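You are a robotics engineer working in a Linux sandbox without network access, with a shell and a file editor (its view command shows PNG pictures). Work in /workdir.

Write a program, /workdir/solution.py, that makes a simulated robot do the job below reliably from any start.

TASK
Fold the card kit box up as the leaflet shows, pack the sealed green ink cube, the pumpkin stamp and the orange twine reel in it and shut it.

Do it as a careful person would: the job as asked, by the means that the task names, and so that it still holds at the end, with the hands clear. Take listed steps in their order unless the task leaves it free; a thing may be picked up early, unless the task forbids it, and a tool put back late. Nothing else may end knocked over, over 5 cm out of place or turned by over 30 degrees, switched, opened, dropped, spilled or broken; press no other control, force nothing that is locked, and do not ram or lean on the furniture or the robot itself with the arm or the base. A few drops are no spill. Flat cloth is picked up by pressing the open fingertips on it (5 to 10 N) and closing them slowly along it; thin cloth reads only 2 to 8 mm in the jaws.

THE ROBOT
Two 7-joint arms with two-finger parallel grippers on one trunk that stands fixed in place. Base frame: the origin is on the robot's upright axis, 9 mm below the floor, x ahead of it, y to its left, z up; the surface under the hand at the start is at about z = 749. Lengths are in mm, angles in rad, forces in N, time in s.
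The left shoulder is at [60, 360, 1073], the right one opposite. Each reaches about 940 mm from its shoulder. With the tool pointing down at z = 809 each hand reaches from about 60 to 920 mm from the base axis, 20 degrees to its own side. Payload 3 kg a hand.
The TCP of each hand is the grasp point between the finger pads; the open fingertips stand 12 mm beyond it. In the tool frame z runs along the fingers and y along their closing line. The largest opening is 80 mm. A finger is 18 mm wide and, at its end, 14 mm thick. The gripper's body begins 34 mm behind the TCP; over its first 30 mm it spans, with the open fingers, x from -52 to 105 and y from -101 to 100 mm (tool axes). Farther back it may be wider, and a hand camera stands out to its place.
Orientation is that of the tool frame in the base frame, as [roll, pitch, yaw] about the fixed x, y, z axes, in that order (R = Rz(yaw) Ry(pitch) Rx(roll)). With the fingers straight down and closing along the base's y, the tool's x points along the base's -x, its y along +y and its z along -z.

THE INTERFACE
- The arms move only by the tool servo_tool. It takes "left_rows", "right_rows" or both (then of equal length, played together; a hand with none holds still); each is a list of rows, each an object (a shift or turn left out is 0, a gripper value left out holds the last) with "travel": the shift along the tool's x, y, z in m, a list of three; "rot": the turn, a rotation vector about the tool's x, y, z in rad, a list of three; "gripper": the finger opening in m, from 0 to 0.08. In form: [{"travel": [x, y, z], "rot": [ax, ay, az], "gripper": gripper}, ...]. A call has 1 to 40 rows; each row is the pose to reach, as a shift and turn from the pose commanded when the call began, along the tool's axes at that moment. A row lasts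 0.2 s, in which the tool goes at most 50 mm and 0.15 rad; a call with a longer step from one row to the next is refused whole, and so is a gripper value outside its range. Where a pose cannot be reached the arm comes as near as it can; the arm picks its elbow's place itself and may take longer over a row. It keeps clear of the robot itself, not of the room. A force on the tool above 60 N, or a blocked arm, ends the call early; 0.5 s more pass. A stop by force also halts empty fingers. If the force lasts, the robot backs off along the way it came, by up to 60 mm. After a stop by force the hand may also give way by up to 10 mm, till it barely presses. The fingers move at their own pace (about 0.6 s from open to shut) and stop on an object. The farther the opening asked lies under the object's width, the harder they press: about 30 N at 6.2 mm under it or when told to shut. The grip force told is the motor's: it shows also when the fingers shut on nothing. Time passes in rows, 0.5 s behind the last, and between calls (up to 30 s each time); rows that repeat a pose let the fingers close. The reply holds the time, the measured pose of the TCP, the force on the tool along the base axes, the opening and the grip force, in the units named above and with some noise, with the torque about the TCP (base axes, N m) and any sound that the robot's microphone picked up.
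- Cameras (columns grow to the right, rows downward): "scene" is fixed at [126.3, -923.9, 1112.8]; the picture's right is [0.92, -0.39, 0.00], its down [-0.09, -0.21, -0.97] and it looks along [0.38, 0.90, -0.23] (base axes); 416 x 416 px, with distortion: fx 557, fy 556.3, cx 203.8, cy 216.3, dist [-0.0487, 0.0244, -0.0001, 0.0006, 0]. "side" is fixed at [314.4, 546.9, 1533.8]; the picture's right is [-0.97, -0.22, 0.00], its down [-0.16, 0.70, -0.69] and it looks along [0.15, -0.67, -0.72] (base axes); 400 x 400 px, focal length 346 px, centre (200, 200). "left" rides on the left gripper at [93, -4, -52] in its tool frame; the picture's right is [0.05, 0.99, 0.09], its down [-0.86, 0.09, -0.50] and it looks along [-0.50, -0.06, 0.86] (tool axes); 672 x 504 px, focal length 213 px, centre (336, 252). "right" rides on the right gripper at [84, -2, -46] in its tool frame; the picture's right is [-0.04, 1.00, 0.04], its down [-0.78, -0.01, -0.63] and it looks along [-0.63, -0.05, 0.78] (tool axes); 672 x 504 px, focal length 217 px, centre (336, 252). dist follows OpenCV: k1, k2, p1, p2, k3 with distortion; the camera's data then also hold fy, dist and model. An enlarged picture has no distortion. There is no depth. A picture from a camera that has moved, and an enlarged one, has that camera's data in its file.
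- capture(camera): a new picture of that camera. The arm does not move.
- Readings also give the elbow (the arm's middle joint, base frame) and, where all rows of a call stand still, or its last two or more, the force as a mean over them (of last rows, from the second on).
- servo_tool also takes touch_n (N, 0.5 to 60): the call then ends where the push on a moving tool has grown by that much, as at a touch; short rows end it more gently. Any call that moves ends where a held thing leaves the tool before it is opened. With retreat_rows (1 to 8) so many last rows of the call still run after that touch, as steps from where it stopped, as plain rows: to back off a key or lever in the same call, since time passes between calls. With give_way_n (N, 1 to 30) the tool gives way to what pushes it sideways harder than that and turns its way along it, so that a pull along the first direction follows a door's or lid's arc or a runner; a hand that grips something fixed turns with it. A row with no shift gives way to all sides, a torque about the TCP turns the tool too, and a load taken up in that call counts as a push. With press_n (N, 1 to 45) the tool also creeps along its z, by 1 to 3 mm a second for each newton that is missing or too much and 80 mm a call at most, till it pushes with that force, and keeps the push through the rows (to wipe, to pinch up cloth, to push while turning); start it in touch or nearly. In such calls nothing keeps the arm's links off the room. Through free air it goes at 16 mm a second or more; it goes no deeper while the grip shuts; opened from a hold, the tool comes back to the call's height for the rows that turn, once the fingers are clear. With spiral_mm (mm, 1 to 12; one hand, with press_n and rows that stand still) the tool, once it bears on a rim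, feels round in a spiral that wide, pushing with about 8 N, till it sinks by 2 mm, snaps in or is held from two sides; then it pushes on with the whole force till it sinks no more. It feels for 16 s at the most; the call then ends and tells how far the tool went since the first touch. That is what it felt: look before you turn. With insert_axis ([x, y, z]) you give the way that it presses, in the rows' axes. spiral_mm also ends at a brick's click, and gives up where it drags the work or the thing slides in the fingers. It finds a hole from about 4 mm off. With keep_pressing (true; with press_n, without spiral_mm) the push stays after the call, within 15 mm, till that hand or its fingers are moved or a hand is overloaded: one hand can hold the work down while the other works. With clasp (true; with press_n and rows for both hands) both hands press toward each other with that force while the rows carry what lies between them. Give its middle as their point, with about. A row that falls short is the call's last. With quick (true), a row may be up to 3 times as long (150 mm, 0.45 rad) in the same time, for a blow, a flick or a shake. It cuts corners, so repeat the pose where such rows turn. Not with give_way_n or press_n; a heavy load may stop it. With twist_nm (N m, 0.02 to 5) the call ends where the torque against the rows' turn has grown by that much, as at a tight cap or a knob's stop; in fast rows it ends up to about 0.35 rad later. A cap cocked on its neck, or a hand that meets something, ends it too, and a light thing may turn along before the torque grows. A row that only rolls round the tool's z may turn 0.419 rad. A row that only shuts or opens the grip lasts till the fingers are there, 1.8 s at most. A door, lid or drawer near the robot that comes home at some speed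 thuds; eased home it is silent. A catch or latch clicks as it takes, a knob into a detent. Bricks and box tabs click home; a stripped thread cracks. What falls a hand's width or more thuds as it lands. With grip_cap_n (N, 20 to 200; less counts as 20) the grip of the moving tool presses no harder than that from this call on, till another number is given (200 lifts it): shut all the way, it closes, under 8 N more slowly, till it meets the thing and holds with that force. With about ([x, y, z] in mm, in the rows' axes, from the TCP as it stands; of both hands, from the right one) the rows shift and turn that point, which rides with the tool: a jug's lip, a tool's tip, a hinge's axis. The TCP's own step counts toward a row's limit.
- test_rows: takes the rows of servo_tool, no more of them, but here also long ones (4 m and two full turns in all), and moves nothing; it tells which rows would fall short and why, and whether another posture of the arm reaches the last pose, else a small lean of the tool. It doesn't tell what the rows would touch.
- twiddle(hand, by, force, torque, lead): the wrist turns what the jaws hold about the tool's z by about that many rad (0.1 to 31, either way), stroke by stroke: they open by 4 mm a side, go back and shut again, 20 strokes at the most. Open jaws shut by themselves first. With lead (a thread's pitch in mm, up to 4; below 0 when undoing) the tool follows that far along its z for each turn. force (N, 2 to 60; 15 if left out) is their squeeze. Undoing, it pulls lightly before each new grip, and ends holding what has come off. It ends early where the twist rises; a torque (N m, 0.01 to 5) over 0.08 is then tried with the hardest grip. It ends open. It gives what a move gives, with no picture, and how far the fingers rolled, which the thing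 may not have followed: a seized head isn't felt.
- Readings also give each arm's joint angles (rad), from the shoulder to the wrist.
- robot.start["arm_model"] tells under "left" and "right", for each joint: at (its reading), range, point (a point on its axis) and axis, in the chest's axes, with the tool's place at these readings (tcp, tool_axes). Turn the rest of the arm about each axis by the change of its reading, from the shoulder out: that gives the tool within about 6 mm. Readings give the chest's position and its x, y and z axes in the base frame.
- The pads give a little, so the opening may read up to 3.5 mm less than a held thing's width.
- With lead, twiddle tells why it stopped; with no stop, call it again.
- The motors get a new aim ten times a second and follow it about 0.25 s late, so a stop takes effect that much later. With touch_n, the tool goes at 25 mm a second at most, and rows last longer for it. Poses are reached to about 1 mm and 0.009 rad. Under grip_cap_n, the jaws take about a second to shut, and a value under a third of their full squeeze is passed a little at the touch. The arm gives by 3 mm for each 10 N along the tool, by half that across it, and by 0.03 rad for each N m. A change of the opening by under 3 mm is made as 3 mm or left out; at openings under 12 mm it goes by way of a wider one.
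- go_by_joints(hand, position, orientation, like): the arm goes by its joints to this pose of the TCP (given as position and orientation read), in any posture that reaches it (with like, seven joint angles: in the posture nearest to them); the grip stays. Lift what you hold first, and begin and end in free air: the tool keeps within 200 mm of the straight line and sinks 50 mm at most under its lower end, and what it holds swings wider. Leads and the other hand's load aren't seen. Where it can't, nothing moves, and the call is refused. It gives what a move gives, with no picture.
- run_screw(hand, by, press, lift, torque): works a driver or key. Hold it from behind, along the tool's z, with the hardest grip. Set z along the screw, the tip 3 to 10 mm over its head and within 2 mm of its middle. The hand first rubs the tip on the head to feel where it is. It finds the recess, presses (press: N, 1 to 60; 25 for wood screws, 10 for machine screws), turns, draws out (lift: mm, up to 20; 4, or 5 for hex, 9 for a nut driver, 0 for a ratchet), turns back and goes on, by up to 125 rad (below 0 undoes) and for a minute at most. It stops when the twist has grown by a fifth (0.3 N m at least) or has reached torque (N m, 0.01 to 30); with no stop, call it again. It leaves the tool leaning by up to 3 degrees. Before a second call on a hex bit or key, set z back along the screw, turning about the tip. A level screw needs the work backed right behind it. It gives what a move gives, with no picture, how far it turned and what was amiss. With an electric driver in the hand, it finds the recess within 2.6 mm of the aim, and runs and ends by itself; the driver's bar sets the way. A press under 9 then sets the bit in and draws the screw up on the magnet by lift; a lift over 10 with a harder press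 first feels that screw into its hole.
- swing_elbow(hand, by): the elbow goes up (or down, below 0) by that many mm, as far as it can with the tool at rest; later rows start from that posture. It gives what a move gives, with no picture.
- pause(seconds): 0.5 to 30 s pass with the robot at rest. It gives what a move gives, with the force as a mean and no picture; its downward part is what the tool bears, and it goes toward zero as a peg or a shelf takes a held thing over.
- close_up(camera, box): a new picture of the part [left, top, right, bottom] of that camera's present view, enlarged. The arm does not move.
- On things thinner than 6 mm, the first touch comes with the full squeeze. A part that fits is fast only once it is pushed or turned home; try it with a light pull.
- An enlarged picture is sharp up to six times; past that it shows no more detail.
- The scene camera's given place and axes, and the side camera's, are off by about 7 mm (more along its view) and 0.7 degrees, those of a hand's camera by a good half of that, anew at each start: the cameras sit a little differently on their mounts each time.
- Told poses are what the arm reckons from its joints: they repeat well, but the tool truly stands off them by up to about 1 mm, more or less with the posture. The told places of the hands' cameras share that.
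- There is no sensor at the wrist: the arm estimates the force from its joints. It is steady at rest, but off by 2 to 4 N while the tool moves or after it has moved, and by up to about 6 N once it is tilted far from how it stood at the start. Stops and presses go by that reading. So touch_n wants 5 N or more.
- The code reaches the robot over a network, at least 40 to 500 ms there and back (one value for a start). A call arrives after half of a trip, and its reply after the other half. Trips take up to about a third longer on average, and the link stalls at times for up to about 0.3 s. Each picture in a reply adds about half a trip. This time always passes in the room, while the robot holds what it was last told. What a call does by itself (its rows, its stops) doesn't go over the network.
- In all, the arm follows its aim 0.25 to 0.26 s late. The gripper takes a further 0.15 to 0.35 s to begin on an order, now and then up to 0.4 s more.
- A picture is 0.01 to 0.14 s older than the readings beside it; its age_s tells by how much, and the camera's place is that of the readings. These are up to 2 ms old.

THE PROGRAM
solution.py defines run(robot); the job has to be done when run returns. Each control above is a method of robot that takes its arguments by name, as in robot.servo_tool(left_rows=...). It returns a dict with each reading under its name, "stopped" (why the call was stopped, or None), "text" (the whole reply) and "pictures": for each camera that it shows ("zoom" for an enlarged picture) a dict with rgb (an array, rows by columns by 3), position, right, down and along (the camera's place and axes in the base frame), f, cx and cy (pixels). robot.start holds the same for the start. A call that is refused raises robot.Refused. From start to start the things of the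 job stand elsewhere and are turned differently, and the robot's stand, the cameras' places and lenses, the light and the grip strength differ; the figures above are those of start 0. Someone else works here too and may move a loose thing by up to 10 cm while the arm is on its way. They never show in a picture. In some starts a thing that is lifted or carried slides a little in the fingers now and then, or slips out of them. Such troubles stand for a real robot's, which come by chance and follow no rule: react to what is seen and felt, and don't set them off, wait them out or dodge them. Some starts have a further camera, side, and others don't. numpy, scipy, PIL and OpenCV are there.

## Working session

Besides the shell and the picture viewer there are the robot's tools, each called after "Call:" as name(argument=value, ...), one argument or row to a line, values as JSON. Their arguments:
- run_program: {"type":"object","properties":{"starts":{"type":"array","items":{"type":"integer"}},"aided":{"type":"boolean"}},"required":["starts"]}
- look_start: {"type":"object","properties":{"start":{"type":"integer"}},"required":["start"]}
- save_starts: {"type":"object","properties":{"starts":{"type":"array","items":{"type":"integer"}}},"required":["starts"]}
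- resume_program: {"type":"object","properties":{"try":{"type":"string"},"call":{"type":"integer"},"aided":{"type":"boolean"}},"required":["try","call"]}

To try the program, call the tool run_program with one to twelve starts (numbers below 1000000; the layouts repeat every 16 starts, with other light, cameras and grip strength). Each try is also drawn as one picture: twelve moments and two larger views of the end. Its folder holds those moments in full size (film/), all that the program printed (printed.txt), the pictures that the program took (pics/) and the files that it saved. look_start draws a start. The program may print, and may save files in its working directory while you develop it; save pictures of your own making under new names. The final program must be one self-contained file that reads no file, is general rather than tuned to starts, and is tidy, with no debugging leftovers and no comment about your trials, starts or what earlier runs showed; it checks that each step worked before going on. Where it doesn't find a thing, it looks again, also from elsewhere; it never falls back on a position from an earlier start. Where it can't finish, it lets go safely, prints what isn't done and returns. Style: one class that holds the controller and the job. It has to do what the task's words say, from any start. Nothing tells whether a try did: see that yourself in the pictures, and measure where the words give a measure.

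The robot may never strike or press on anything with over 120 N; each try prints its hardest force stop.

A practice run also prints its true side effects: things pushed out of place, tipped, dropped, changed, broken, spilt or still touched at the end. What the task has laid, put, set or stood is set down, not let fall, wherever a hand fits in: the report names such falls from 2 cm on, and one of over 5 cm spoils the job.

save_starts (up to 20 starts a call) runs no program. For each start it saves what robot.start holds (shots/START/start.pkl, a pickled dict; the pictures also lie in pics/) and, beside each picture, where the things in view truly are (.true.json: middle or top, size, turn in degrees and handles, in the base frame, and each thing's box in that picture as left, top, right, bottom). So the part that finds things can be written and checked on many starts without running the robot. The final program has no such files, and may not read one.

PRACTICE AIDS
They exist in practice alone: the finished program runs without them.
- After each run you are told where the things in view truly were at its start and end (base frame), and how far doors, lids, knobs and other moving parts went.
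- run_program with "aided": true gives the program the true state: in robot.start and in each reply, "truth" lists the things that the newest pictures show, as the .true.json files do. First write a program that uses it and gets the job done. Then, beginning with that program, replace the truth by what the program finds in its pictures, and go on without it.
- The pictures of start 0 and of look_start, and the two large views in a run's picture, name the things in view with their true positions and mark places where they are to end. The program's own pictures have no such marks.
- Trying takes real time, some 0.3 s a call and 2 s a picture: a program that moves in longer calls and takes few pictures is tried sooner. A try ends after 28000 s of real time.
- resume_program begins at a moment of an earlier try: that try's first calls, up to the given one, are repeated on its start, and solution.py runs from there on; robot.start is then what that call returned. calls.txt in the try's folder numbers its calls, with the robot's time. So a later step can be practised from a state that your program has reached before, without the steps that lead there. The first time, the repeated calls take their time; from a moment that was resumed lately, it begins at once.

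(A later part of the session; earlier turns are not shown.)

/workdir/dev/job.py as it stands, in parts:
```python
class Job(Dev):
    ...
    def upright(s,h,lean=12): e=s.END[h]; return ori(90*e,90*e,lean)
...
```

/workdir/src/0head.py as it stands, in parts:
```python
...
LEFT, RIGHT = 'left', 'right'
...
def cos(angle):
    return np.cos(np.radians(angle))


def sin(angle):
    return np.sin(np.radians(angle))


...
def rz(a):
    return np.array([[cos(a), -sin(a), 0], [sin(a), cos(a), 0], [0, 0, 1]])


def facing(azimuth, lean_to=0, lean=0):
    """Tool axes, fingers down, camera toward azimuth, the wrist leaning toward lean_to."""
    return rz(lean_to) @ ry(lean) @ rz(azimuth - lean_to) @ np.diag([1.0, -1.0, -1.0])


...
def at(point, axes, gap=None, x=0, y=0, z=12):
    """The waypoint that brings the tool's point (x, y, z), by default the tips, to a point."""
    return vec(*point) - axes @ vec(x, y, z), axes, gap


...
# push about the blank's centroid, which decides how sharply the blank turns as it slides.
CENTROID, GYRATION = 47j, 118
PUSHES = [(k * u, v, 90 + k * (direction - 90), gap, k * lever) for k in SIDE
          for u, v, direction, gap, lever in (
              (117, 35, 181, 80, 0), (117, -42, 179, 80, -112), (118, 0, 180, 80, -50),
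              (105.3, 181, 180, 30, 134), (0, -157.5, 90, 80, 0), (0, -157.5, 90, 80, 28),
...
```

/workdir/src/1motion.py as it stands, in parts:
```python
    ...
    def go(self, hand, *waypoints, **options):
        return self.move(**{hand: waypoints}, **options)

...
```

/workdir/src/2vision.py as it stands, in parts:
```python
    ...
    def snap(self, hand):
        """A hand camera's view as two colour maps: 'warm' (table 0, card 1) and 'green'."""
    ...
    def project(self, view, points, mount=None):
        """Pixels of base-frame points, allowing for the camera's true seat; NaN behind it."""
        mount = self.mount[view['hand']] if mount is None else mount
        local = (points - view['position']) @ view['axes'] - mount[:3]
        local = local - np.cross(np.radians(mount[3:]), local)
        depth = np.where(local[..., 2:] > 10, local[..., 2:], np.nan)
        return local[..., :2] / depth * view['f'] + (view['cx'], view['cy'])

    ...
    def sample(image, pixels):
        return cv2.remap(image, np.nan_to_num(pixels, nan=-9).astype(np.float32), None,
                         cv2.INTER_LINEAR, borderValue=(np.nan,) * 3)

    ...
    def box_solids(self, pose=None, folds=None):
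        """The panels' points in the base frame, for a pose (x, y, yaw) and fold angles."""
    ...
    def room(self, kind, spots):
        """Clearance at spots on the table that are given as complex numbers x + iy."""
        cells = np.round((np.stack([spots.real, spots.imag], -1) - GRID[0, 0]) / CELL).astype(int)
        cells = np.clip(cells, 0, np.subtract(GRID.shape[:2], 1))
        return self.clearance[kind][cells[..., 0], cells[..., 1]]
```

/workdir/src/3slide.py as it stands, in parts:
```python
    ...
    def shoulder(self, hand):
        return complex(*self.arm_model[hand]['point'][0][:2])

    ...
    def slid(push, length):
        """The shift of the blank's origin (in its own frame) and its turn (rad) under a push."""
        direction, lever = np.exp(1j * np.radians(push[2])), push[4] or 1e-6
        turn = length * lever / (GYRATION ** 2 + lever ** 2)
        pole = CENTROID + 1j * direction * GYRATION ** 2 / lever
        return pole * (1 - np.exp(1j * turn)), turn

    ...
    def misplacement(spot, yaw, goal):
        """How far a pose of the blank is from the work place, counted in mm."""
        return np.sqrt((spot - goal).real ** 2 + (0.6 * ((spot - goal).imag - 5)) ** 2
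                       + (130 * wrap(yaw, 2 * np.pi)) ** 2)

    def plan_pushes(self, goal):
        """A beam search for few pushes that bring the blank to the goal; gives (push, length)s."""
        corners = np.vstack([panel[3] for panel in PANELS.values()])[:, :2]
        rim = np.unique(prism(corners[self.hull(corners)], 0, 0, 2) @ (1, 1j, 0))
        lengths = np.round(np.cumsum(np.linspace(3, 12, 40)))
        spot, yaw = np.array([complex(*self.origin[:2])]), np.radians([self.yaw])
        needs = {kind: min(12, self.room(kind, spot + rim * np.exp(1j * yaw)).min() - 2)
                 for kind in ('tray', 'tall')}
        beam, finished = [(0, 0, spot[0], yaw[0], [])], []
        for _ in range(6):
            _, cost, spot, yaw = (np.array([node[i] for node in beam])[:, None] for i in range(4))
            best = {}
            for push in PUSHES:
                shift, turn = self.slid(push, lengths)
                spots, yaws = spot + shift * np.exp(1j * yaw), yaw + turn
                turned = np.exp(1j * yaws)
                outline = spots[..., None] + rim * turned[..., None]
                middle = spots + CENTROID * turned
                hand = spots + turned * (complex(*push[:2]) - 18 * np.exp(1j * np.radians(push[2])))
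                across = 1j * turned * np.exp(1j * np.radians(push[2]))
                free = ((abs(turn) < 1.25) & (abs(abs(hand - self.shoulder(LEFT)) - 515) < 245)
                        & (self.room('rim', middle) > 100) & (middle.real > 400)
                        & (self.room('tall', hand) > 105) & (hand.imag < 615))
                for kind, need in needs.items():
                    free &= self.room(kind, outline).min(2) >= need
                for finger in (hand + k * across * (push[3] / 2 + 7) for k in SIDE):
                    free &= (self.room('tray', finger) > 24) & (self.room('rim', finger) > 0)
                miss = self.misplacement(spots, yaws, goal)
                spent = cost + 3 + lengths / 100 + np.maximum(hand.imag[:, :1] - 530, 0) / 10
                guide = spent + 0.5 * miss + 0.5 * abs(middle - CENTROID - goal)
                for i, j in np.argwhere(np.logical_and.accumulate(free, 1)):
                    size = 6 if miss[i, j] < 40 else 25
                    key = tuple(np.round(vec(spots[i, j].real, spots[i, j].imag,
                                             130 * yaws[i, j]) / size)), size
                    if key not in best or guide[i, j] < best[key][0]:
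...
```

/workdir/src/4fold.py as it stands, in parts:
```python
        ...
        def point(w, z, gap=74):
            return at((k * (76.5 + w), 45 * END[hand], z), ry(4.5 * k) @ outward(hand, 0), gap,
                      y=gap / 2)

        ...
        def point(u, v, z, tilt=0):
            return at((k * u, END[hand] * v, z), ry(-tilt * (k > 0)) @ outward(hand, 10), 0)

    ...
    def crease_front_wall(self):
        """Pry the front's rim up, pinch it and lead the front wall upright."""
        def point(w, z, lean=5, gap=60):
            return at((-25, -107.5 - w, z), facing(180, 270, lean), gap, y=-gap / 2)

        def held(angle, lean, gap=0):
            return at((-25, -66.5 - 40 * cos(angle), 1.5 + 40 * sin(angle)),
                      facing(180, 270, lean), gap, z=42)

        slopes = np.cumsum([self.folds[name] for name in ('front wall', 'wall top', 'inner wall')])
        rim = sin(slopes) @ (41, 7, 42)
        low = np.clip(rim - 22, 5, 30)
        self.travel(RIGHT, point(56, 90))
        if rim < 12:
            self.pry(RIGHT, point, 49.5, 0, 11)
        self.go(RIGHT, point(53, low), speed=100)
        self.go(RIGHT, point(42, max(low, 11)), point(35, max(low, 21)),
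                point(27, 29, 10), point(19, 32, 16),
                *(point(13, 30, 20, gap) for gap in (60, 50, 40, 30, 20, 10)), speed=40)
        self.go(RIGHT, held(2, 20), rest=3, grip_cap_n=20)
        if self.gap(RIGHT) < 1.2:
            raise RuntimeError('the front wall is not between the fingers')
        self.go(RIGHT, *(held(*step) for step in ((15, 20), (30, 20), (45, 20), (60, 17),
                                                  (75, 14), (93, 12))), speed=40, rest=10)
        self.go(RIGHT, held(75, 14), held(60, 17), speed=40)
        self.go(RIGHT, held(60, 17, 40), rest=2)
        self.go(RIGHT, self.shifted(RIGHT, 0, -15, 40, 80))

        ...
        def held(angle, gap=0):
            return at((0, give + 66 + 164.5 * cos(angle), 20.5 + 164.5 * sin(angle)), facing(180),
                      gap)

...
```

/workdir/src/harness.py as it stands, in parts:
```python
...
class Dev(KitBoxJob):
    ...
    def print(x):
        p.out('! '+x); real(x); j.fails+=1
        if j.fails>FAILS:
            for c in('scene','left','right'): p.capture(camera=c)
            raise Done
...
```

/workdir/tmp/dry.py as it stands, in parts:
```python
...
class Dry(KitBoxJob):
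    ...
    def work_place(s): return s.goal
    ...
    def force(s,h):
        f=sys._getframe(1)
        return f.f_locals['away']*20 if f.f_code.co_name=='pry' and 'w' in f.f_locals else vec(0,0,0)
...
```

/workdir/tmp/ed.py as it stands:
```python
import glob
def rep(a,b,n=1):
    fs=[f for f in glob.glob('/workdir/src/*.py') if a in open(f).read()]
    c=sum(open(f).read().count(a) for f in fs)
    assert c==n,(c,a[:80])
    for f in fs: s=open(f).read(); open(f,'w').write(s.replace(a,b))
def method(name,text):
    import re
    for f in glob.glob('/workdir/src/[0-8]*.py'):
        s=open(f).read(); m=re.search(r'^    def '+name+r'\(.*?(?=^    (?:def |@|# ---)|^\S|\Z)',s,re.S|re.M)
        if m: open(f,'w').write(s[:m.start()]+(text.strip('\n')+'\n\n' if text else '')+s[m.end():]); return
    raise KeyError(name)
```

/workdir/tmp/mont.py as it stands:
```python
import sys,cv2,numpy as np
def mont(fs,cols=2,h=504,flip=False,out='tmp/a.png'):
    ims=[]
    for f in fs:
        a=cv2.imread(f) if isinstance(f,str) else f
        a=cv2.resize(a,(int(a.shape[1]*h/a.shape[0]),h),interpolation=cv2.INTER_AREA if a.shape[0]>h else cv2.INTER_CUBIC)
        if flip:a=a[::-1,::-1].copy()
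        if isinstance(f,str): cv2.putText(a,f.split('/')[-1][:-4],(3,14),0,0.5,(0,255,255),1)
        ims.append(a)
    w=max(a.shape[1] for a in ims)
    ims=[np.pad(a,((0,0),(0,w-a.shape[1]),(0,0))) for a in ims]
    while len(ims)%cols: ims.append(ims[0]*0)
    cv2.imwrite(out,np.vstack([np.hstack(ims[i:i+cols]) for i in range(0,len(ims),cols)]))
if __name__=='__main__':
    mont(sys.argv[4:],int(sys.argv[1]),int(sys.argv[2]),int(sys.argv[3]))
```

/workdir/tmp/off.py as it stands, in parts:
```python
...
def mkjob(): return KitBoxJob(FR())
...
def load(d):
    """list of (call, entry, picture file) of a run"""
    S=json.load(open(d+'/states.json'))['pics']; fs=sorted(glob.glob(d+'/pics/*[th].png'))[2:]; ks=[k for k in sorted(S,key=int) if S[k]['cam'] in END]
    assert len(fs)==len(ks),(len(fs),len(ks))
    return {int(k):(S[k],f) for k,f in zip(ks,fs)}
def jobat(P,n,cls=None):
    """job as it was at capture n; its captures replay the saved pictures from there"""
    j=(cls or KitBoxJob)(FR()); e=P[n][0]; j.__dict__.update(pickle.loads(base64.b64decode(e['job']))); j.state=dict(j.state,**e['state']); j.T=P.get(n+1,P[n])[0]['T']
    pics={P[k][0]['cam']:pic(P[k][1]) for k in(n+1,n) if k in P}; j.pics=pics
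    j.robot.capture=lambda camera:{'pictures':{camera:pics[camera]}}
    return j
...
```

```bash
cd /workdir && cat > tmp/e.py <<'E'
from ed import *
rep("47j, 118","47j, 138")
rep("80, -50)","80, -68)"); rep("80, 28)","80, 37)"); rep("76, 28)","76, 35)")
rep("        for _ in range(6):\n            _, cost","        for slack in (0, 6, 8, 8, 8, 8):\n            _, cost")
rep("free = ((abs(turn) < 1.25) & (abs(abs(hand - self.shoulder(LEFT)) - 515) < 245)","free = ((abs(turn) < 1.25) & (abs(abs(hand - self.shoulder(LEFT)) - 515) < 250 - slack)")
rep("(self.room('tall', hand) > 105) & (hand.imag < 615))","(self.room('tall', hand) > 102 + slack) & (hand.imag < 615 - slack))")
rep("(self.room('tray', finger) > 24)","(self.room('tray', finger) > 20 + slack)")
rep('''            return at((-25, -66.5 - 40 * cos(angle), 1.5 + 40 * sin(angle)),
                      facing(180, 270, lean), gap, z=42)
''','''            return at((-25, -66.5 - 40 * cos(angle), 1.5 + 40 * sin(angle)),
                      facing(180, 270, lean), gap, z=reach)
''')
rep('''        low = np.clip(rim - 22, 5, 30)
''','''        low, reach = np.clip(rim - 22, 5, 30), 42
''')
rep('''        self.go(RIGHT, point(53, low), speed=100)
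''','''        self.go(RIGHT, point(53, low), speed=100)
        unloaded = self.force(RIGHT)
''')
rep('''        self.go(RIGHT, *(held(*step) for step in ((15, 20), (30, 20), (45, 20), (60, 17),
                                                  (75, 14), (93, 12))), speed=40, rest=10)
        self.go(RIGHT, held(75, 14), held(60, 17), speed=40)
        self.go(RIGHT, held(60, 17, 40), rest=2)
''','''        for angle, lean in ((22, 20), (42, 20), (60, 17), (78, 14), (93, 12), (74, 14), (58, 17)):
            self.go(RIGHT, held(angle, lean), speed=40, rest=10 * (angle > 90))
            pull = (unloaded - self.force(RIGHT)) @ (0, -cos(angle), sin(angle))
            reach = np.clip(reach - 0.45 * pull, 28, 48)
        self.go(RIGHT, held(56, 17), held(56, 17, 40), speed=10, rest=2)
''')
rep('"""Pry the front\'s rim up, pinch it and lead the front wall upright."""','"""Pry the front\'s rim up, pinch it and lead the front wall upright without a pull."""')
E
cat > tmp/t22.py <<'E'
from off import *
import re,glob
from multiprocessing import Pool
R={}
for d in sorted(glob.glob('/workdir/runs/07[2-47]_*')):
    S=json.load(open(d+'/states.json'))['steps']
    if '1' in S and '0' in S:
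        a=np.array(re.search(r'box\[([^]]*)\]',open(d+'/log.txt').read())[1].split(),float); R[int(d.split('start')[1])%16]=(S['1'][1],a)
def one(k):
    out=[]
    for seed in range(int(sys.argv[1])):
        g=np.random.default_rng(seed); j=mkjob(); j.__dict__.update(pickle.loads(base64.b64decode(R[k][0]))); j.origin[:2]=R[k][1][:2]; j.yaw=R[k][1][3]; goal=j.work_place()
        for n in range(20):
            if j.misplacement(complex(*j.origin[:2]),np.radians(j.yaw),goal)<9: break
            try: p,L=j.plan_pushes(goal)[0]
            except RuntimeError: n=-1; break
            s,t=j.slid(p,L); j.origin+=rz(j.yaw)@(s.real,s.imag,0); j.origin[:2]+=g.normal(0,.03*L+1,2); j.yaw+=np.degrees(t)*g.normal(1,.08)+g.normal(0,.5)
        out.append(n)
    return f'{k}:{out}'
if __name__=='__main__':
    with Pool(2) as p: print(' '.join(p.map(one,[k for k in sorted(R) if not sys.argv[2:] or str(k) in sys.argv[2:]],1)))
E
cd tmp && python3 e.py && time OMP_NUM_THREADS=1 python3 t22.py 4
```

```text
0:[5, 5, 6, 5] 1:[2, 2, 2, 3] 3:[6, 5, 6, 5] 4:[6, 6, 6, 8] 5:[3, 3, 5, 5] 6:[5, 4, 4, 6] 7:[3, 3, 3, 5] 8:[8, 8, 7, 8] 9:[7, 6, 7, 6] 10:[3, 3, 3, 3] 11:[7, 4, 4, 5] 12:[5, 5, 5, 5] 13:[4, 4, 4, 6] 14:[3, 4, 6, 4] 15:[7, 6, 7, 6]
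real	3m17.766s
user	5m44.956s
sys	0m3.733s
```

```bash
cd /workdir && cat > tmp/t23.py <<'E'
from off import *
ims=[]
for r in ('077_start25','077_start28','077_start31'):
    d='/workdir/runs/'+r; P=load(d); n=json.load(open(d+'/states.json'))['steps']['13'][0]
    j=jobat(P,n-1); v=j.snap(RIGHT); rgb=j.pics[RIGHT]['rgb']
    px=j.project(v,j.box_solids()[0]); x0,y0=np.maximum(px.min(0)-30,0).astype(int); x1,y1=(px.max(0)+30).astype(int)
    c=lambda a:a[y0:y1,x0:x1]
    ims+=[c(rgb[:,:,::-1]).copy(),cv2.applyColorMap(np.clip(np.nan_to_num(c(v['warm']))*64,0,255).astype('u1'),cv2.COLORMAP_TURBO)]
    o=r
    for k in ('sealed green ink cube','pumpkin stamp','orange twine reel'):
        t=j.T[k]; pts=np.array([[t['centre'][0]+a,t['centre'][1]+b,t['foot_top_z'][1]] for a in range(-12,13,3) for b in range(-12,13,3)])[None]
        o+=f" {k[-4:]} w{np.nanpercentile(j.sample(v['warm'],j.project(v,pts)),[10,50,90])} g{np.nanpercentile(j.sample(v['green'],j.project(v,pts)),[10,90])}"
    print(o)
mont(ims,6,200,out='/workdir/tmp/a.png')
E
cd tmp && python3 t23.py
```

```text
077_start25 cube w[-0.11 -0.05  0.1 ] g[1.04 2.35] tamp w[0.88 2.08 3.01] g[-2.11 -0.51] reel w[1.43 1.48 1.53] g[-1.07 -0.97]
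077_start28 cube w[-0.09 -0.02  0.04] g[1.26 2.43] tamp w[0.86 2.52 3.39] g[-2.23 -0.54] reel w[1.52 1.57 1.62] g[-1.09 -1.03]
077_start31 cube w[-0.44 -0.27 -0.1 ] g[1.3  2.72] tamp w[0.94 2.71 3.85] g[-2.04 -0.46] reel w[1.53 1.58 1.63] g[-0.96 -0.9 ]
```

View /workdir/tmp/a.png

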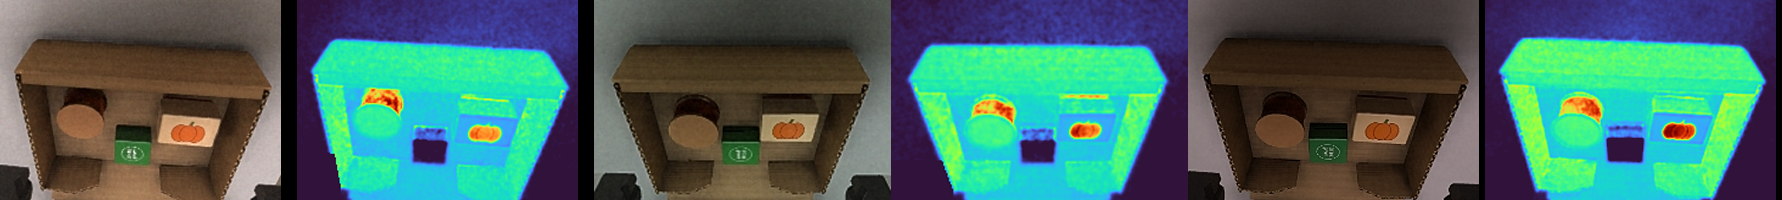

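```bash
cd /workdir; ./mk fails=9
```

```text
dry 525,130: 776 s, 441 calls; lay_out:774 noik 0 left; roll_inner_wall:946 hands 3 ; release:311 hands 1 ; fold_lid_rims:1092 hands 2 ; raise_lid:1119 elbow -598 ; lower_lid:1282 arms -5 j6-j7
```

Call:
run_program(
  starts=[96,97,98,100,102,104,106],
)

```text
start 96: the program ran to its end; ended at 837 s after 429 calls; force stops 0; side effects: none; picture: runs/078_start96/film.png
truly, at the start (base frame, mm): card kit box middle [541.0, -25.0, 750.0], turned 88.0 degrees; sealed green ink cube middle [331.0, -232.0, 762.0], turned -106.0 degrees; card kit box inside top [539.0, -25.0, 752.0], turned 88.0 degrees; pumpkin stamp middle [395.0, -218.0, 765.0], turned 114.0 degrees; orange twine reel middle [465.0, -275.0, 766.0], turned -67.0 degrees; card kit box right back ear middle [458.0, 75.0, 750.0], turned to 0.0 degrees (shut 90.0, open 0.0); card kit box right side middle [544.0, 72.0, 750.0], turned to 0.0 degrees (shut 90.0, open 0.0); card kit box back wall middle [454.0, -22.0, 750.0], turned to -0.0 degrees (shut 90.0, open 0.0); card kit box right lid wing middle [372.0, 68.0, 750.0], turned to 0.0 degrees (shut 90.0, open 0.0); card kit box lid middle [372.0, -19.0, 750.0], turned to -0.0 degrees (shut 90.0, open 0.0); card kit box right front ear middle [633.0, 68.0, 750.0], turned to -0.0 degrees (shut 90.0, open 0.0); card kit box front wall middle [628.0, -29.0, 750.0], turned to -0.0 degrees (shut 90.0, open 0.0); kit goods tray middle [404.0, -236.0, 754.0], turned 66.0 degrees; card kit box left back ear middle [450.0, -119.0, 750.0], turned to 0.0 degrees (shut 90.0, open 0.0); card kit box wall top middle [652.0, -30.0, 750.0], turned to -0.0 degrees (shut 90.0, open 0.0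); card kit box lid flap middle [294.0, -16.0, 750.0], turned to 0.0 degrees (shut 90.0, open 0.0)
truly, at the end (base frame, mm): card kit box middle [523.0, 129.0, 750.0], turned -11.0 degrees; sealed green ink cube middle [527.0, 158.0, 761.0], turned -11.0 degrees; card kit box inside top [523.0, 131.0, 752.0], turned -11.0 degrees; pumpkin stamp middle [484.0, 130.0, 764.0], turned 168.0 degrees; orange twine reel middle [562.0, 116.0, 765.0], turned -145.0 degrees; card kit box wall top middle [510.0, 67.0, 792.0], turned to 81.4 degrees (shut 90.0, open 0.0); card kit box lid flap middle [512.0, 76.0, 776.0], turned to 92.5 degrees (shut 90.0, open 0.0); card kit box inner wall middle [511.0, 70.0, 772.0], turned to 97.5 degrees (shut 90.0, open 0.0); card kit box front wall middle [510.0, 63.0, 771.0], turned to 89.3 degrees (shut 90.0, open 0.0); card kit box lid middle [524.0, 135.0, 792.0], turned to 91.6 degrees (shut 90.0, open 0.0); card kit box right front ear middle [561.0, 57.0, 771.0], turned to 89.5 degrees (shut 90.0, open 0.0); card kit box left front ear middle [460.0, 77.0, 771.0], turned to 89.5 degrees (shut 90.0, open 0.0); card kit box right lid wing middle [595.0, 118.0, 776.0], turned to 87.0 degrees (shut 90.0, open 0.0); card kit box left lid wing middle [452.0, 147.0, 776.0], turned to 87.0 degrees (shut 90.0, open 0.0); card kit box right side middle [598.0, 114.0, 771.0], turned to 88.9 degrees (shut 90.0, open 0.0); card kit box left side middle [448.0, 144.0, 771.0], turned to 88.9 degrees (shut 90.0, open 0.0)
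truly, parts that move: card kit box right back ear turns from 90 (shut) to 0 (open) degrees: 0 at the start, 0 to 163.2 on the way, 90.3 at the end; card kit box right side turns from 90 (shut) to 0 (open) degrees: 0 at the start, 0 to 117.2 on the way, 88.9 at the end; card kit box back wall turns from 90 (shut) to 0 (open) degrees: -0 at the start, -0.4 to 90.9 on the way, 88 at the end; card kit box right lid wing turns from 90 (shut) to 0 (open) degrees: 0 at the start, 0 to 91.9 on the way, 87 at the end; card kit box lid turns from 90 (shut) to 0 (open) degrees: -0 at the start, -2 to 91.6 on the way, 91.6 at the end; card kit box right front ear turns from 90 (shut) to 0 (open) degrees: -0 at the start, -0 to 114.1 on the way, 89.5 at the end; card kit box front wall turns from 90 (shut) to 0 (open) degrees: -0 at the start, -0 to 90.7 on the way, 89.3 at the end; card kit box left back ear turns from 90 (shut) to 0 (open) degrees: 0 at the start, 0 to 161.4 on the way, 90.4 at the end
The box is folded, packed and shut.

start 97: the program ran to its end; ended at 643 s after 409 calls; force stops 0; side effects: none; picture: runs/078_start97/film.png
truly, at the start (base frame, mm): card kit box middle [438.0, 200.0, 737.0], turned 0.0 degrees; sealed green ink cube middle [403.0, -104.0, 750.0], turned -125.0 degrees; card kit box inside top [438.0, 202.0, 738.0], turned 0.0 degrees; pumpkin stamp middle [492.0, -105.0, 751.0], turned 155.0 degrees; orange twine reel middle [568.0, -84.0, 752.0], turned -177.0 degrees; kit goods tray middle [489.0, -88.0, 741.0], turned -98.0 degrees; card kit box right side middle [535.0, 199.0, 737.0], turned to 0.0 degrees (shut 90.0, open 0.0); card kit box right front ear middle [535.0, 111.0, 737.0], turned to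 -0.0 degrees (shut 90.0, open 0.0); card kit box front wall middle [438.0, 113.0, 737.0], turned to -0.0 degrees (shut 90.0, open 0.0); card kit box right back ear middle [535.0, 286.0, 737.0], turned to 0.0 degrees (shut 90.0, open 0.0); card kit box back wall middle [438.0, 287.0, 737.0], turned to -0.0 degrees (shut 90.0, open 0.0); card kit box wall top middle [438.0, 89.0, 737.0], turned to -0.0 degrees (shut 90.0, open 0.0); card kit box inner wall middle [437.0, 65.0, 737.0], turned to 0.0 degrees (shut 90.0, open 0.0); card kit box left side middle [341.0, 200.0, 737.0], turned to 0.0 degrees (shut 90.0, open 0.0); card kit box left front ear middle [341.0, 111.0, 737.0], turned to -0.0 degrees (shut 90.0, open 0.0); card kit box right lid wing middle [526.0, 371.0, 737.0], turned to 0.0 degrees (shut 90.0, open 0.0)
truly, at the end (base frame, mm): card kit box middle [484.0, 132.0, 737.0], turned -7.0 degrees; sealed green ink cube middle [488.0, 158.0, 749.0], turned -96.0 degrees; card kit box inside top [484.0, 134.0, 738.0], turned -7.0 degrees; pumpkin stamp middle [444.0, 126.0, 750.0], turned 173.0 degrees; orange twine reel middle [524.0, 119.0, 751.0], turned 118.0 degrees; card kit box wall top middle [476.0, 69.0, 779.0], turned to 80.8 degrees (shut 90.0, open 0.0); card kit box lid flap middle [477.0, 76.0, 761.0], turned to 91.8 degrees (shut 90.0, open 0.0); card kit box inner wall middle [477.0, 73.0, 759.0], turned to 98.0 degrees (shut 90.0, open 0.0); card kit box front wall middle [476.0, 65.0, 758.0], turned to 89.3 degrees (shut 90.0, open 0.0); card kit box lid middle [484.0, 136.0, 778.0], turned to 89.7 degrees (shut 90.0, open 0.0); card kit box left front ear middle [425.0, 75.0, 758.0], turned to 89.5 degrees (shut 90.0, open 0.0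); card kit box right front ear middle [527.0, 63.0, 758.0], turned to 89.5 degrees (shut 90.0, open 0.0); card kit box left lid wing middle [412.0, 143.0, 762.0], turned to 87.1 degrees (shut 90.0, open 0.0); card kit box right lid wing middle [556.0, 125.0, 762.0], turned to 87.1 degrees (shut 90.0, open 0.0); card kit box left side middle [408.0, 141.0, 758.0], turned to 88.9 degrees (shut 90.0, open 0.0); card kit box right side middle [560.0, 123.0, 758.0], turned to 88.9 degrees (shut 90.0, open 0.0)
truly, parts that move: card kit box right side turns from 90 (shut) to 0 (open) degrees: 0 at the start, 0 to 114.6 on the way, 88.9 at the end; card kit box right front ear turns from 90 (shut) to 0 (open) degrees: -0 at the start, -0 to 113.1 on the way, 89.5 at the end; card kit box front wall turns from 90 (shut) to 0 (open) degrees: -0 at the start, -0 to 90.8 on the way, 89.3 at the end; card kit box right back ear turns from 90 (shut) to 0 (open) degrees: 0 at the start, 0 to 162.8 on the way, 90 at the end; card kit box back wall turns from 90 (shut) to 0 (open) degrees: -0 at the start, -0.3 to 90.7 on the way, 90.6 at the end; card kit box wall top turns from 90 (shut) to 0 (open) degrees: -0 at the start, -0 to 97.9 on the way, 80.8 at the end; card kit box inner wall turns from 90 (shut) to 0 (open) degrees: 0 at the start, -10 to 108.6 on the way, 98 at the end; card kit box left side turns from 90 (shut) to 0 (open) degrees: 0 at the start, 0 to 119.4 on the way, 88.9 at the end
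The box is folded, packed and shut.

start 98: the program ran to its end; ended at 734 s after 461 calls; force stops 0; side effects: none; picture: runs/078_start98/film.png
truly, at the start (base frame, mm): card kit box middle [653.0, 196.0, 743.0], turned 97.0 degrees; sealed green ink cube middle [655.0, -103.0, 756.0], turned 58.0 degrees; card kit box inside top [651.0, 196.0, 744.0], turned 97.0 degrees; pumpkin stamp middle [566.0, -136.0, 757.0], turned -66.0 degrees; orange twine reel middle [509.0, -126.0, 758.0], turned -23.0 degrees; card kit box right back ear middle [554.0, 281.0, 743.0], turned to 0.0 degrees (shut 90.0, open 0.0); card kit box right side middle [640.0, 293.0, 743.0], turned to 0.0 degrees (shut 90.0, open 0.0); card kit box back wall middle [566.0, 185.0, 743.0], turned to -0.0 degrees (shut 90.0, open 0.0); card kit box right lid wing middle [471.0, 261.0, 743.0], turned to 0.0 degrees (shut 90.0, open 0.0); card kit box right front ear middle [728.0, 304.0, 743.0], turned to -0.0 degrees (shut 90.0, open 0.0); card kit box lid middle [485.0, 175.0, 743.0], turned to -0.0 degrees (shut 90.0, open 0.0); card kit box front wall middle [739.0, 208.0, 743.0], turned to -0.0 degrees (shut 90.0, open 0.0); card kit box wall top middle [763.0, 211.0, 743.0], turned to -0.0 degrees (shut 90.0, open 0.0); card kit box left back ear middle [579.0, 89.0, 743.0], turned to 0.0 degrees (shut 90.0, open 0.0); card kit box left side middle [665.0, 100.0, 743.0], turned to 0.0 degrees (shut 90.0, open 0.0); kit goods tray middle [588.0, -133.0, 747.0], turned -81.0 degrees
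truly, at the end (base frame, mm): card kit box middle [524.0, 132.0, 743.0], turned -9.0 degrees; sealed green ink cube middle [529.0, 161.0, 754.0], turned -8.0 degrees; card kit box inside top [524.0, 133.0, 744.0], turned -9.0 degrees; pumpkin stamp middle [485.0, 127.0, 756.0], turned -9.0 degrees; orange twine reel middle [562.0, 117.0, 757.0], turned -89.0 degrees; card kit box wall top middle [514.0, 69.0, 784.0], turned to 81.1 degrees (shut 90.0, open 0.0); card kit box lid flap middle [516.0, 78.0, 770.0], turned to 91.9 degrees (shut 90.0, open 0.0); card kit box inner wall middle [515.0, 73.0, 764.0], turned to 97.7 degrees (shut 90.0, open 0.0); card kit box front wall middle [514.0, 66.0, 763.0], turned to 89.3 degrees (shut 90.0, open 0.0); card kit box lid middle [525.0, 138.0, 785.0], turned to 91.6 degrees (shut 90.0, open 0.0); card kit box right front ear middle [565.0, 61.0, 764.0], turned to 89.5 degrees (shut 90.0, open 0.0); card kit box left front ear middle [464.0, 77.0, 764.0], turned to 89.5 degrees (shut 90.0, open 0.0); card kit box right lid wing middle [597.0, 125.0, 770.0], turned to 87.0 degrees (shut 90.0, open 0.0); card kit box left lid wing middle [453.0, 147.0, 770.0], turned to 87.0 degrees (shut 90.0, open 0.0); card kit box right side middle [600.0, 120.0, 763.0], turned to 88.8 degrees (shut 90.0, open 0.0); card kit box left side middle [448.0, 143.0, 763.0], turned to 88.8 degrees (shut 90.0, open 0.0)
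truly, parts that move: card kit box right back ear turns from 90 (shut) to 0 (open) degrees: 0 at the start, 0 to 162.5 on the way, 90.1 at the end; card kit box right side turns from 90 (shut) to 0 (open) degrees: 0 at the start, 0 to 114.9 on the way, 88.8 at the end; card kit box back wall turns from 90 (shut) to 0 (open) degrees: -0 at the start, -0.3 to 90.7 on the way, 87.4 at the end; card kit box right lid wing turns from 90 (shut) to 0 (open) degrees: 0 at the start, 0 to 93.6 on the way, 87 at the end; card kit box right front ear turns from 90 (shut) to 0 (open) degrees: -0 at the start, -0 to 113 on the way, 89.5 at the end; card kit box lid turns from 90 (shut) to 0 (open) degrees: -0 at the start, -0 to 91.6 on the way, 91.6 at the end; card kit box front wall turns from 90 (shut) to 0 (open) degrees: -0 at the start, -0 to 90.8 on the way, 89.3 at the end; card kit box wall top turns from 90 (shut) to 0 (open) degrees: -0 at the start, -0 to 97.8 on the way, 81.1 at the end
pack: the stamp was not set down on the floor of the box
The box is folded, packed and shut.

start 100: the program ran to its end; ended at 703 s after 425 calls; force stops 0; side effects: none; picture: runs/078_start100/film.png
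truly, at the start (base frame, mm): card kit box middle [537.0, 111.0, 732.0], turned 101.0 degrees; sealed green ink cube middle [485.0, -103.0, 746.0], turned -83.0 degrees; card kit box inside top [535.0, 110.0, 733.0], turned 101.0 degrees; pumpkin stamp middle [493.0, -178.0, 746.0], turned -174.0 degrees; orange twine reel middle [526.0, -268.0, 747.0], turned -63.0 degrees; kit goods tray middle [502.0, -188.0, 736.0], turned 13.0 degrees; card kit box inner wall middle [669.0, 137.0, 732.0], turned to -0.0 degrees (shut 90.0, open 0.0); card kit box wall top middle [646.0, 132.0, 732.0], turned to -0.0 degrees (shut 90.0, open 0.0); card kit box front wall middle [623.0, 128.0, 732.0], turned to -0.0 degrees (shut 90.0, open 0.0); card kit box left front ear middle [643.0, 33.0, 732.0], turned to -0.0 degrees (shut 90.0, open 0.0); card kit box right front ear middle [605.0, 223.0, 732.0], turned to -0.0 degrees (shut 90.0, open 0.0); card kit box left side middle [556.0, 15.0, 732.0], turned to 0.0 degrees (shut 90.0, open 0.0); card kit box right side middle [518.0, 206.0, 732.0], turned to 0.0 degrees (shut 90.0, open 0.0); card kit box left back ear middle [471.0, -1.0, 732.0], turned to 0.0 degrees (shut 90.0, open 0.0); card kit box left lid wing middle [386.0, -8.0, 732.0], turned to 0.0 degrees (shut 90.0, open 0.0); card kit box back wall middle [452.0, 94.0, 732.0], turned to -0.0 degrees (shut 90.0, open 0.0)
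truly, at the end (base frame, mm): card kit box middle [529.0, 135.0, 732.0], turned -9.0 degrees; sealed green ink cube middle [533.0, 164.0, 745.0], turned -98.0 degrees; card kit box inside top [530.0, 137.0, 733.0], turned -9.0 degrees; pumpkin stamp middle [488.0, 131.0, 745.0], turned 172.0 degrees; orange twine reel middle [568.0, 121.0, 746.0], turned -130.0 degrees; card kit box wall top middle [520.0, 73.0, 773.0], turned to 81.1 degrees (shut 90.0, open 0.0); card kit box lid flap middle [521.0, 81.0, 756.0], turned to 91.4 degrees (shut 90.0, open 0.0); card kit box inner wall middle [521.0, 76.0, 754.0], turned to 97.8 degrees (shut 90.0, open 0.0); card kit box front wall middle [520.0, 69.0, 752.0], turned to 89.3 degrees (shut 90.0, open 0.0); card kit box lid middle [530.0, 141.0, 773.0], turned to 91.7 degrees (shut 90.0, open 0.0); card kit box right front ear middle [571.0, 65.0, 753.0], turned to 89.5 degrees (shut 90.0, open 0.0); card kit box left front ear middle [469.0, 80.0, 753.0], turned to 89.5 degrees (shut 90.0, open 0.0); card kit box right lid wing middle [602.0, 128.0, 757.0], turned to 87.1 degrees (shut 90.0, open 0.0); card kit box left lid wing middle [458.0, 150.0, 757.0], turned to 87.1 degrees (shut 90.0, open 0.0); card kit box right side middle [605.0, 124.0, 752.0], turned to 88.9 degrees (shut 90.0, open 0.0); card kit box left side middle [453.0, 147.0, 752.0], turned to 88.9 degrees (shut 90.0, open 0.0)
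truly, parts that move: card kit box inner wall turns from 90 (shut) to 0 (open) degrees: -0 at the start, -10 to 108.5 on the way, 97.8 at the end; card kit box wall top turns from 90 (shut) to 0 (open) degrees: -0 at the start, -0.4 to 97.8 on the way, 81.1 at the end; card kit box front wall turns from 90 (shut) to 0 (open) degrees: -0 at the start, -0 to 90.8 on the way, 89.3 at the end; card kit box left front ear turns from 90 (shut) to 0 (open) degrees: -0 at the start, -0 to 113.9 on the way, 89.5 at the end; card kit box right front ear turns from 90 (shut) to 0 (open) degrees: -0 at the start, -0 to 113.9 on the way, 89.5 at the end; card kit box left side turns from 90 (shut) to 0 (open) degrees: 0 at the start, 0 to 115.3 on the way, 88.9 at the end; card kit box right side turns from 90 (shut) to 0 (open) degrees: 0 at the start, 0 to 113 on the way, 88.9 at the end; card kit box left back ear turns from 90 (shut) to 0 (open) degrees: 0 at the start, 0 to 163.5 on the way, 90.7 at the end
The box is folded, packed and shut.

start 102: the program ran to its end; ended at 893 s after 482 calls; force stops 0; side effects: none; picture: runs/078_start102/film.png
truly, at the start (base frame, mm): card kit box middle [590.0, 144.0, 737.0], turned 73.0 degrees; sealed green ink cube middle [547.0, -152.0, 749.0], turned 78.0 degrees; card kit box inside top [589.0, 144.0, 738.0], turned 73.0 degrees; pumpkin stamp middle [629.0, -154.0, 751.0], turned 32.0 degrees; orange twine reel middle [705.0, -152.0, 752.0], turned 168.0 degrees; card kit box back wall middle [507.0, 170.0, 737.0], turned to -0.0 degrees (shut 90.0, open 0.0); card kit box right side middle [619.0, 237.0, 737.0], turned to 0.0 degrees (shut 90.0, open 0.0); card kit box right back ear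 middle [536.0, 262.0, 737.0], turned to 0.0 degrees (shut 90.0, open 0.0); card kit box front wall middle [674.0, 118.0, 737.0], turned to -0.0 degrees (shut 90.0, open 0.0); card kit box left side middle [562.0, 51.0, 737.0], turned to 0.0 degrees (shut 90.0, open 0.0); card kit box left back ear middle [479.0, 77.0, 737.0], turned to 0.0 degrees (shut 90.0, open 0.0); card kit box right front ear middle [704.0, 210.0, 737.0], turned to -0.0 degrees (shut 90.0, open 0.0); card kit box lid middle [429.0, 194.0, 737.0], turned to -0.0 degrees (shut 90.0, open 0.0); card kit box wall top middle [697.0, 111.0, 737.0], turned to -0.0 degrees (shut 90.0, open 0.0); card kit box right lid wing middle [452.0, 278.0, 737.0], turned to 0.0 degrees (shut 90.0, open 0.0); card kit box inner wall middle [719.0, 104.0, 737.0], turned to 0.0 degrees (shut 90.0, open 0.0)
truly, at the end (base frame, mm): card kit box middle [525.0, 134.0, 737.0], turned -8.0 degrees; sealed green ink cube middle [528.0, 163.0, 749.0], turned 83.0 degrees; card kit box inside top [525.0, 136.0, 738.0], turned -8.0 degrees; pumpkin stamp middle [482.0, 130.0, 750.0], turned -9.0 degrees; orange twine reel middle [565.0, 121.0, 751.0], turned 97.0 degrees; card kit box wall top middle [516.0, 71.0, 778.0], turned to 82.3 degrees (shut 90.0, open 0.0); card kit box lid flap middle [517.0, 80.0, 760.0], turned to 92.2 degrees (shut 90.0, open 0.0); card kit box inner wall middle [517.0, 75.0, 758.0], turned to 96.6 degrees (shut 90.0, open 0.0); card kit box front wall middle [516.0, 68.0, 757.0], turned to 89.3 degrees (shut 90.0, open 0.0); card kit box lid middle [526.0, 140.0, 777.0], turned to 92.0 degrees (shut 90.0, open 0.0); card kit box right front ear middle [567.0, 64.0, 758.0], turned to 89.5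 degrees (shut 90.0, open 0.0); card kit box left front ear middle [465.0, 78.0, 758.0], turned to 89.5 degrees (shut 90.0, open 0.0); card kit box right lid wing middle [597.0, 127.0, 762.0], turned to 87.1 degrees (shut 90.0, open 0.0); card kit box left lid wing middle [453.0, 147.0, 762.0], turned to 87.1 degrees (shut 90.0, open 0.0); card kit box right side middle [601.0, 123.0, 757.0], turned to 89.0 degrees (shut 90.0, open 0.0); card kit box left side middle [449.0, 144.0, 757.0], turned to 89.0 degrees (shut 90.0, open 0.0)
truly, parts that move: card kit box back wall turns from 90 (shut) to 0 (open) degrees: -0 at the start, -0.3 to 90.7 on the way, 88.7 at the end; card kit box right side turns from 90 (shut) to 0 (open) degrees: 0 at the start, 0 to 116.1 on the way, 89 at the end; card kit box right back ear turns from 90 (shut) to 0 (open) degrees: 0 at the start, 0 to 162.7 on the way, 90.3 at the end; card kit box front wall turns from 90 (shut) to 0 (open) degrees: -0 at the start, -0 to 90.8 on the way, 89.3 at the end; card kit box left side turns from 90 (shut) to 0 (open) degrees: 0 at the start, 0 to 118 on the way, 89 at the end; card kit box left back ear turns from 90 (shut) to 0 (open) degrees: 0 at the start, 0 to 161.7 on the way, 90.3 at the end; card kit box right front ear turns from 90 (shut) to 0 (open) degrees: -0 at the start, -0 to 113 on the way, 89.5 at the end; card kit box lid turns from 90 (shut) to 0 (open) degrees: -0 at the start, -0.9 to 92 on the way, 92 at the end
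The box is folded, packed and shut.

start 104: the program ran to its end; ended at 892 s after 562 calls; force stops 0; side effects: none; picture: runs/078_start104/film.png
truly, at the start (base frame, mm): card kit box middle [489.0, 222.0, 734.0], turned 147.0 degrees; sealed green ink cube middle [346.0, -113.0, 748.0], turned 110.0 degrees; card kit box inside top [488.0, 221.0, 735.0], turned 147.0 degrees; pumpkin stamp middle [431.0, -99.0, 749.0], turned 163.0 degrees; orange twine reel middle [527.0, -75.0, 750.0], turned 121.0 degrees; card kit box right front ear middle [455.0, 349.0, 734.0], turned to -0.0 degrees (shut 90.0, open 0.0); kit goods tray middle [442.0, -103.0, 738.0], turned -77.0 degrees; card kit box front wall middle [536.0, 295.0, 734.0], turned to -0.0 degrees (shut 90.0, open 0.0); card kit box wall top middle [549.0, 316.0, 734.0], turned to -0.0 degrees (shut 90.0, open 0.0); card kit box inner wall middle [562.0, 335.0, 734.0], turned to 0.0 degrees (shut 90.0, open 0.0); card kit box right side middle [407.0, 275.0, 734.0], turned to 0.0 degrees (shut 90.0, open 0.0); card kit box left front ear middle [618.0, 244.0, 734.0], turned to -0.0 degrees (shut 90.0, open 0.0); card kit box left lid wing middle [469.0, 31.0, 734.0], turned to 0.0 degrees (shut 90.0, open 0.0); card kit box right back ear middle [360.0, 202.0, 734.0], turned to 0.0 degrees (shut 90.0, open 0.0); card kit box left side middle [570.0, 169.0, 734.0], turned to 0.0 degrees (shut 90.0, open 0.0); card kit box back wall middle [441.0, 149.0, 734.0], turned to -0.0 degrees (shut 90.0, open 0.0)
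truly, at the end (base frame, mm): card kit box middle [553.0, 254.0, 734.0], turned -15.0 degrees; sealed green ink cube middle [556.0, 269.0, 747.0], turned 167.0 degrees; card kit box inside top [554.0, 256.0, 735.0], turned -15.0 degrees; pumpkin stamp middle [556.0, 265.0, 770.0], turned -104.0 degrees; orange twine reel middle [566.0, 308.0, 757.0], turned 158.0 degrees; card kit box lid flap middle [595.0, 411.0, 864.0], turned to 91.7 degrees (shut 90.0, open 0.0); card kit box wall top middle [537.0, 193.0, 776.0], turned to 81.1 degrees (shut 90.0, open 0.0); card kit box inner wall middle [538.0, 197.0, 756.0], turned to 97.8 degrees (shut 90.0, open 0.0); card kit box front wall middle [536.0, 190.0, 755.0], turned to 89.3 degrees (shut 90.0, open 0.0); card kit box left front ear middle [487.0, 206.0, 755.0], turned to 89.5 degrees (shut 90.0, open 0.0); card kit box right front ear middle [586.0, 180.0, 755.0], turned to 89.5 degrees (shut 90.0, open 0.0); card kit box lid middle [589.0, 388.0, 807.0], turned to 16.5 degrees (shut 90.0, open 0.0); card kit box right lid wing middle [667.0, 359.0, 815.0], turned to 46.4 degrees (shut 90.0, open 0.0); card kit box left side middle [479.0, 274.0, 755.0], turned to 88.5 degrees (shut 90.0, open 0.0); card kit box left lid wing middle [508.0, 402.0, 815.0], turned to 47.1 degrees (shut 90.0, open 0.0); card kit box right side middle [628.0, 234.0, 755.0], turned to 88.5 degrees (shut 90.0, open 0.0)
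truly, parts that move: card kit box right front ear turns from 90 (shut) to 0 (open) degrees: -0 at the start, -0 to 112.9 on the way, 89.5 at the end; card kit box front wall turns from 90 (shut) to 0 (open) degrees: -0 at the start, -0 to 90.8 on the way, 89.3 at the end; card kit box wall top turns from 90 (shut) to 0 (open) degrees: -0 at the start, -0 to 98 on the way, 81.1 at the end; card kit box inner wall turns from 90 (shut) to 0 (open) degrees: 0 at the start, -9.9 to 108.2 on the way, 97.8 at the end; card kit box right side turns from 90 (shut) to 0 (open) degrees: 0 at the start, 0 to 112 on the way, 88.5 at the end; card kit box left front ear turns from 90 (shut) to 0 (open) degrees: -0 at the start, -0 to 112.6 on the way, 89.5 at the end; card kit box left lid wing turns from 90 (shut) to 0 (open) degrees: 0 at the start, 0 to 95.7 on the way, 47.1 at the end; card kit box right back ear turns from 90 (shut) to 0 (open) degrees: 0 at the start, 0 to 162.2 on the way, 86.1 at the end
lay_out: a pose was out of reach
fold_side: the far side stands at 1 degrees
fold_front: the front wall is not between the fingers
pack: the ink cube was not set down on the floor of the box
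pack: the ink cube was not set down on the floor of the box
pack: the ink cube was not set down on the floor of the box
pack: the ink cube was not found
pack: it found no way there; nothing moved
Not done: packing the ink cube, packing the stamp, packing the twine reel, shutting the box.

start 106: the program ran to its end; ended at 609 s after 383 calls; force stops 0; side effects: none; picture: runs/078_start106/film.png
truly, at the start (base frame, mm): card kit box middle [600.0, 180.0, 747.0], turned 26.0 degrees; sealed green ink cube middle [521.0, -90.0, 762.0], turned 108.0 degrees; card kit box inside top [600.0, 182.0, 749.0], turned 26.0 degrees; pumpkin stamp middle [598.0, -62.0, 762.0], turned -78.0 degrees; orange twine reel middle [657.0, -84.0, 763.0], turned -161.0 degrees; card kit box back wall middle [562.0, 258.0, 747.0], turned to -0.0 degrees (shut 90.0, open 0.0); card kit box lid middle [525.0, 332.0, 747.0], turned to -0.0 degrees (shut 90.0, open 0.0); card kit box left back ear middle [475.0, 215.0, 747.0], turned to 0.0 degrees (shut 90.0, open 0.0); card kit box left lid wing middle [446.0, 295.0, 747.0], turned to 0.0 degrees (shut 90.0, open 0.0); card kit box right back ear middle [649.0, 301.0, 747.0], turned to 0.0 degrees (shut 90.0, open 0.0); card kit box right lid wing middle [602.0, 373.0, 747.0], turned to 0.0 degrees (shut 90.0, open 0.0); card kit box left side middle [513.0, 137.0, 747.0], turned to 0.0 degrees (shut 90.0, open 0.0); card kit box lid flap middle [491.0, 401.0, 747.0], turned to 0.0 degrees (shut 90.0, open 0.0); kit goods tray middle [608.0, -76.0, 752.0], turned 88.0 degrees; card kit box right side middle [688.0, 223.0, 747.0], turned to 0.0 degrees (shut 90.0, open 0.0); card kit box front wall middle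 [639.0, 102.0, 747.0], turned to -0.0 degrees (shut 90.0, open 0.0)
truly, at the end (base frame, mm): card kit box middle [527.0, 142.0, 747.0], turned -8.0 degrees; sealed green ink cube middle [530.0, 169.0, 760.0], turned 173.0 degrees; card kit box inside top [527.0, 143.0, 749.0], turned -8.0 degrees; pumpkin stamp middle [488.0, 136.0, 761.0], turned -8.0 degrees; orange twine reel middle [564.0, 130.0, 762.0], turned 141.0 degrees; card kit box wall top middle [518.0, 79.0, 789.0], turned to 80.0 degrees (shut 90.0, open 0.0); card kit box lid flap middle [520.0, 87.0, 775.0], turned to 91.8 degrees (shut 90.0, open 0.0); card kit box inner wall middle [519.0, 83.0, 769.0], turned to 98.8 degrees (shut 90.0, open 0.0); card kit box front wall middle [518.0, 76.0, 768.0], turned to 89.4 degrees (shut 90.0, open 0.0); card kit box lid middle [528.0, 148.0, 790.0], turned to 90.5 degrees (shut 90.0, open 0.0); card kit box right front ear middle [569.0, 72.0, 769.0], turned to 89.5 degrees (shut 90.0, open 0.0); card kit box left front ear middle [468.0, 86.0, 769.0], turned to 89.5 degrees (shut 90.0, open 0.0); card kit box right lid wing middle [599.0, 136.0, 775.0], turned to 86.9 degrees (shut 90.0, open 0.0); card kit box left lid wing middle [455.0, 155.0, 775.0], turned to 86.9 degrees (shut 90.0, open 0.0); card kit box right side middle [603.0, 132.0, 768.0], turned to 88.7 degrees (shut 90.0, open 0.0); card kit box left side middle [451.0, 152.0, 768.0], turned to 88.7 degrees (shut 90.0, open 0.0)
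truly, parts that move: card kit box back wall turns from 90 (shut) to 0 (open) degrees: -0 at the start, -0.2 to 90.7 on the way, 88.2 at the end; card kit box lid turns from 90 (shut) to 0 (open) degrees: -0 at the start, -0.2 to 90.5 on the way, 90.5 at the end; card kit box left back ear turns from 90 (shut) to 0 (open) degrees: 0 at the start, 0 to 160.9 on the way, 90.9 at the end; card kit box left lid wing turns from 90 (shut) to 0 (open) degrees: 0 at the start, 0 to 88.2 on the way, 86.9 at the end; card kit box right back ear turns from 90 (shut) to 0 (open) degrees: 0 at the start, 0 to 161.7 on the way, 90.9 at the end; card kit box right lid wing turns from 90 (shut) to 0 (open) degrees: 0 at the start, 0 to 90 on the way, 86.9 at the end; card kit box left side turns from 90 (shut) to 0 (open) degrees: 0 at the start, 0 to 115.7 on the way, 88.7 at the end; card kit box lid flap turns from 90 (shut) to 0 (open) degrees: 0 at the start, -2 to 170.7 on the way, 91.8 at the end
The box is folded, packed and shut.
```

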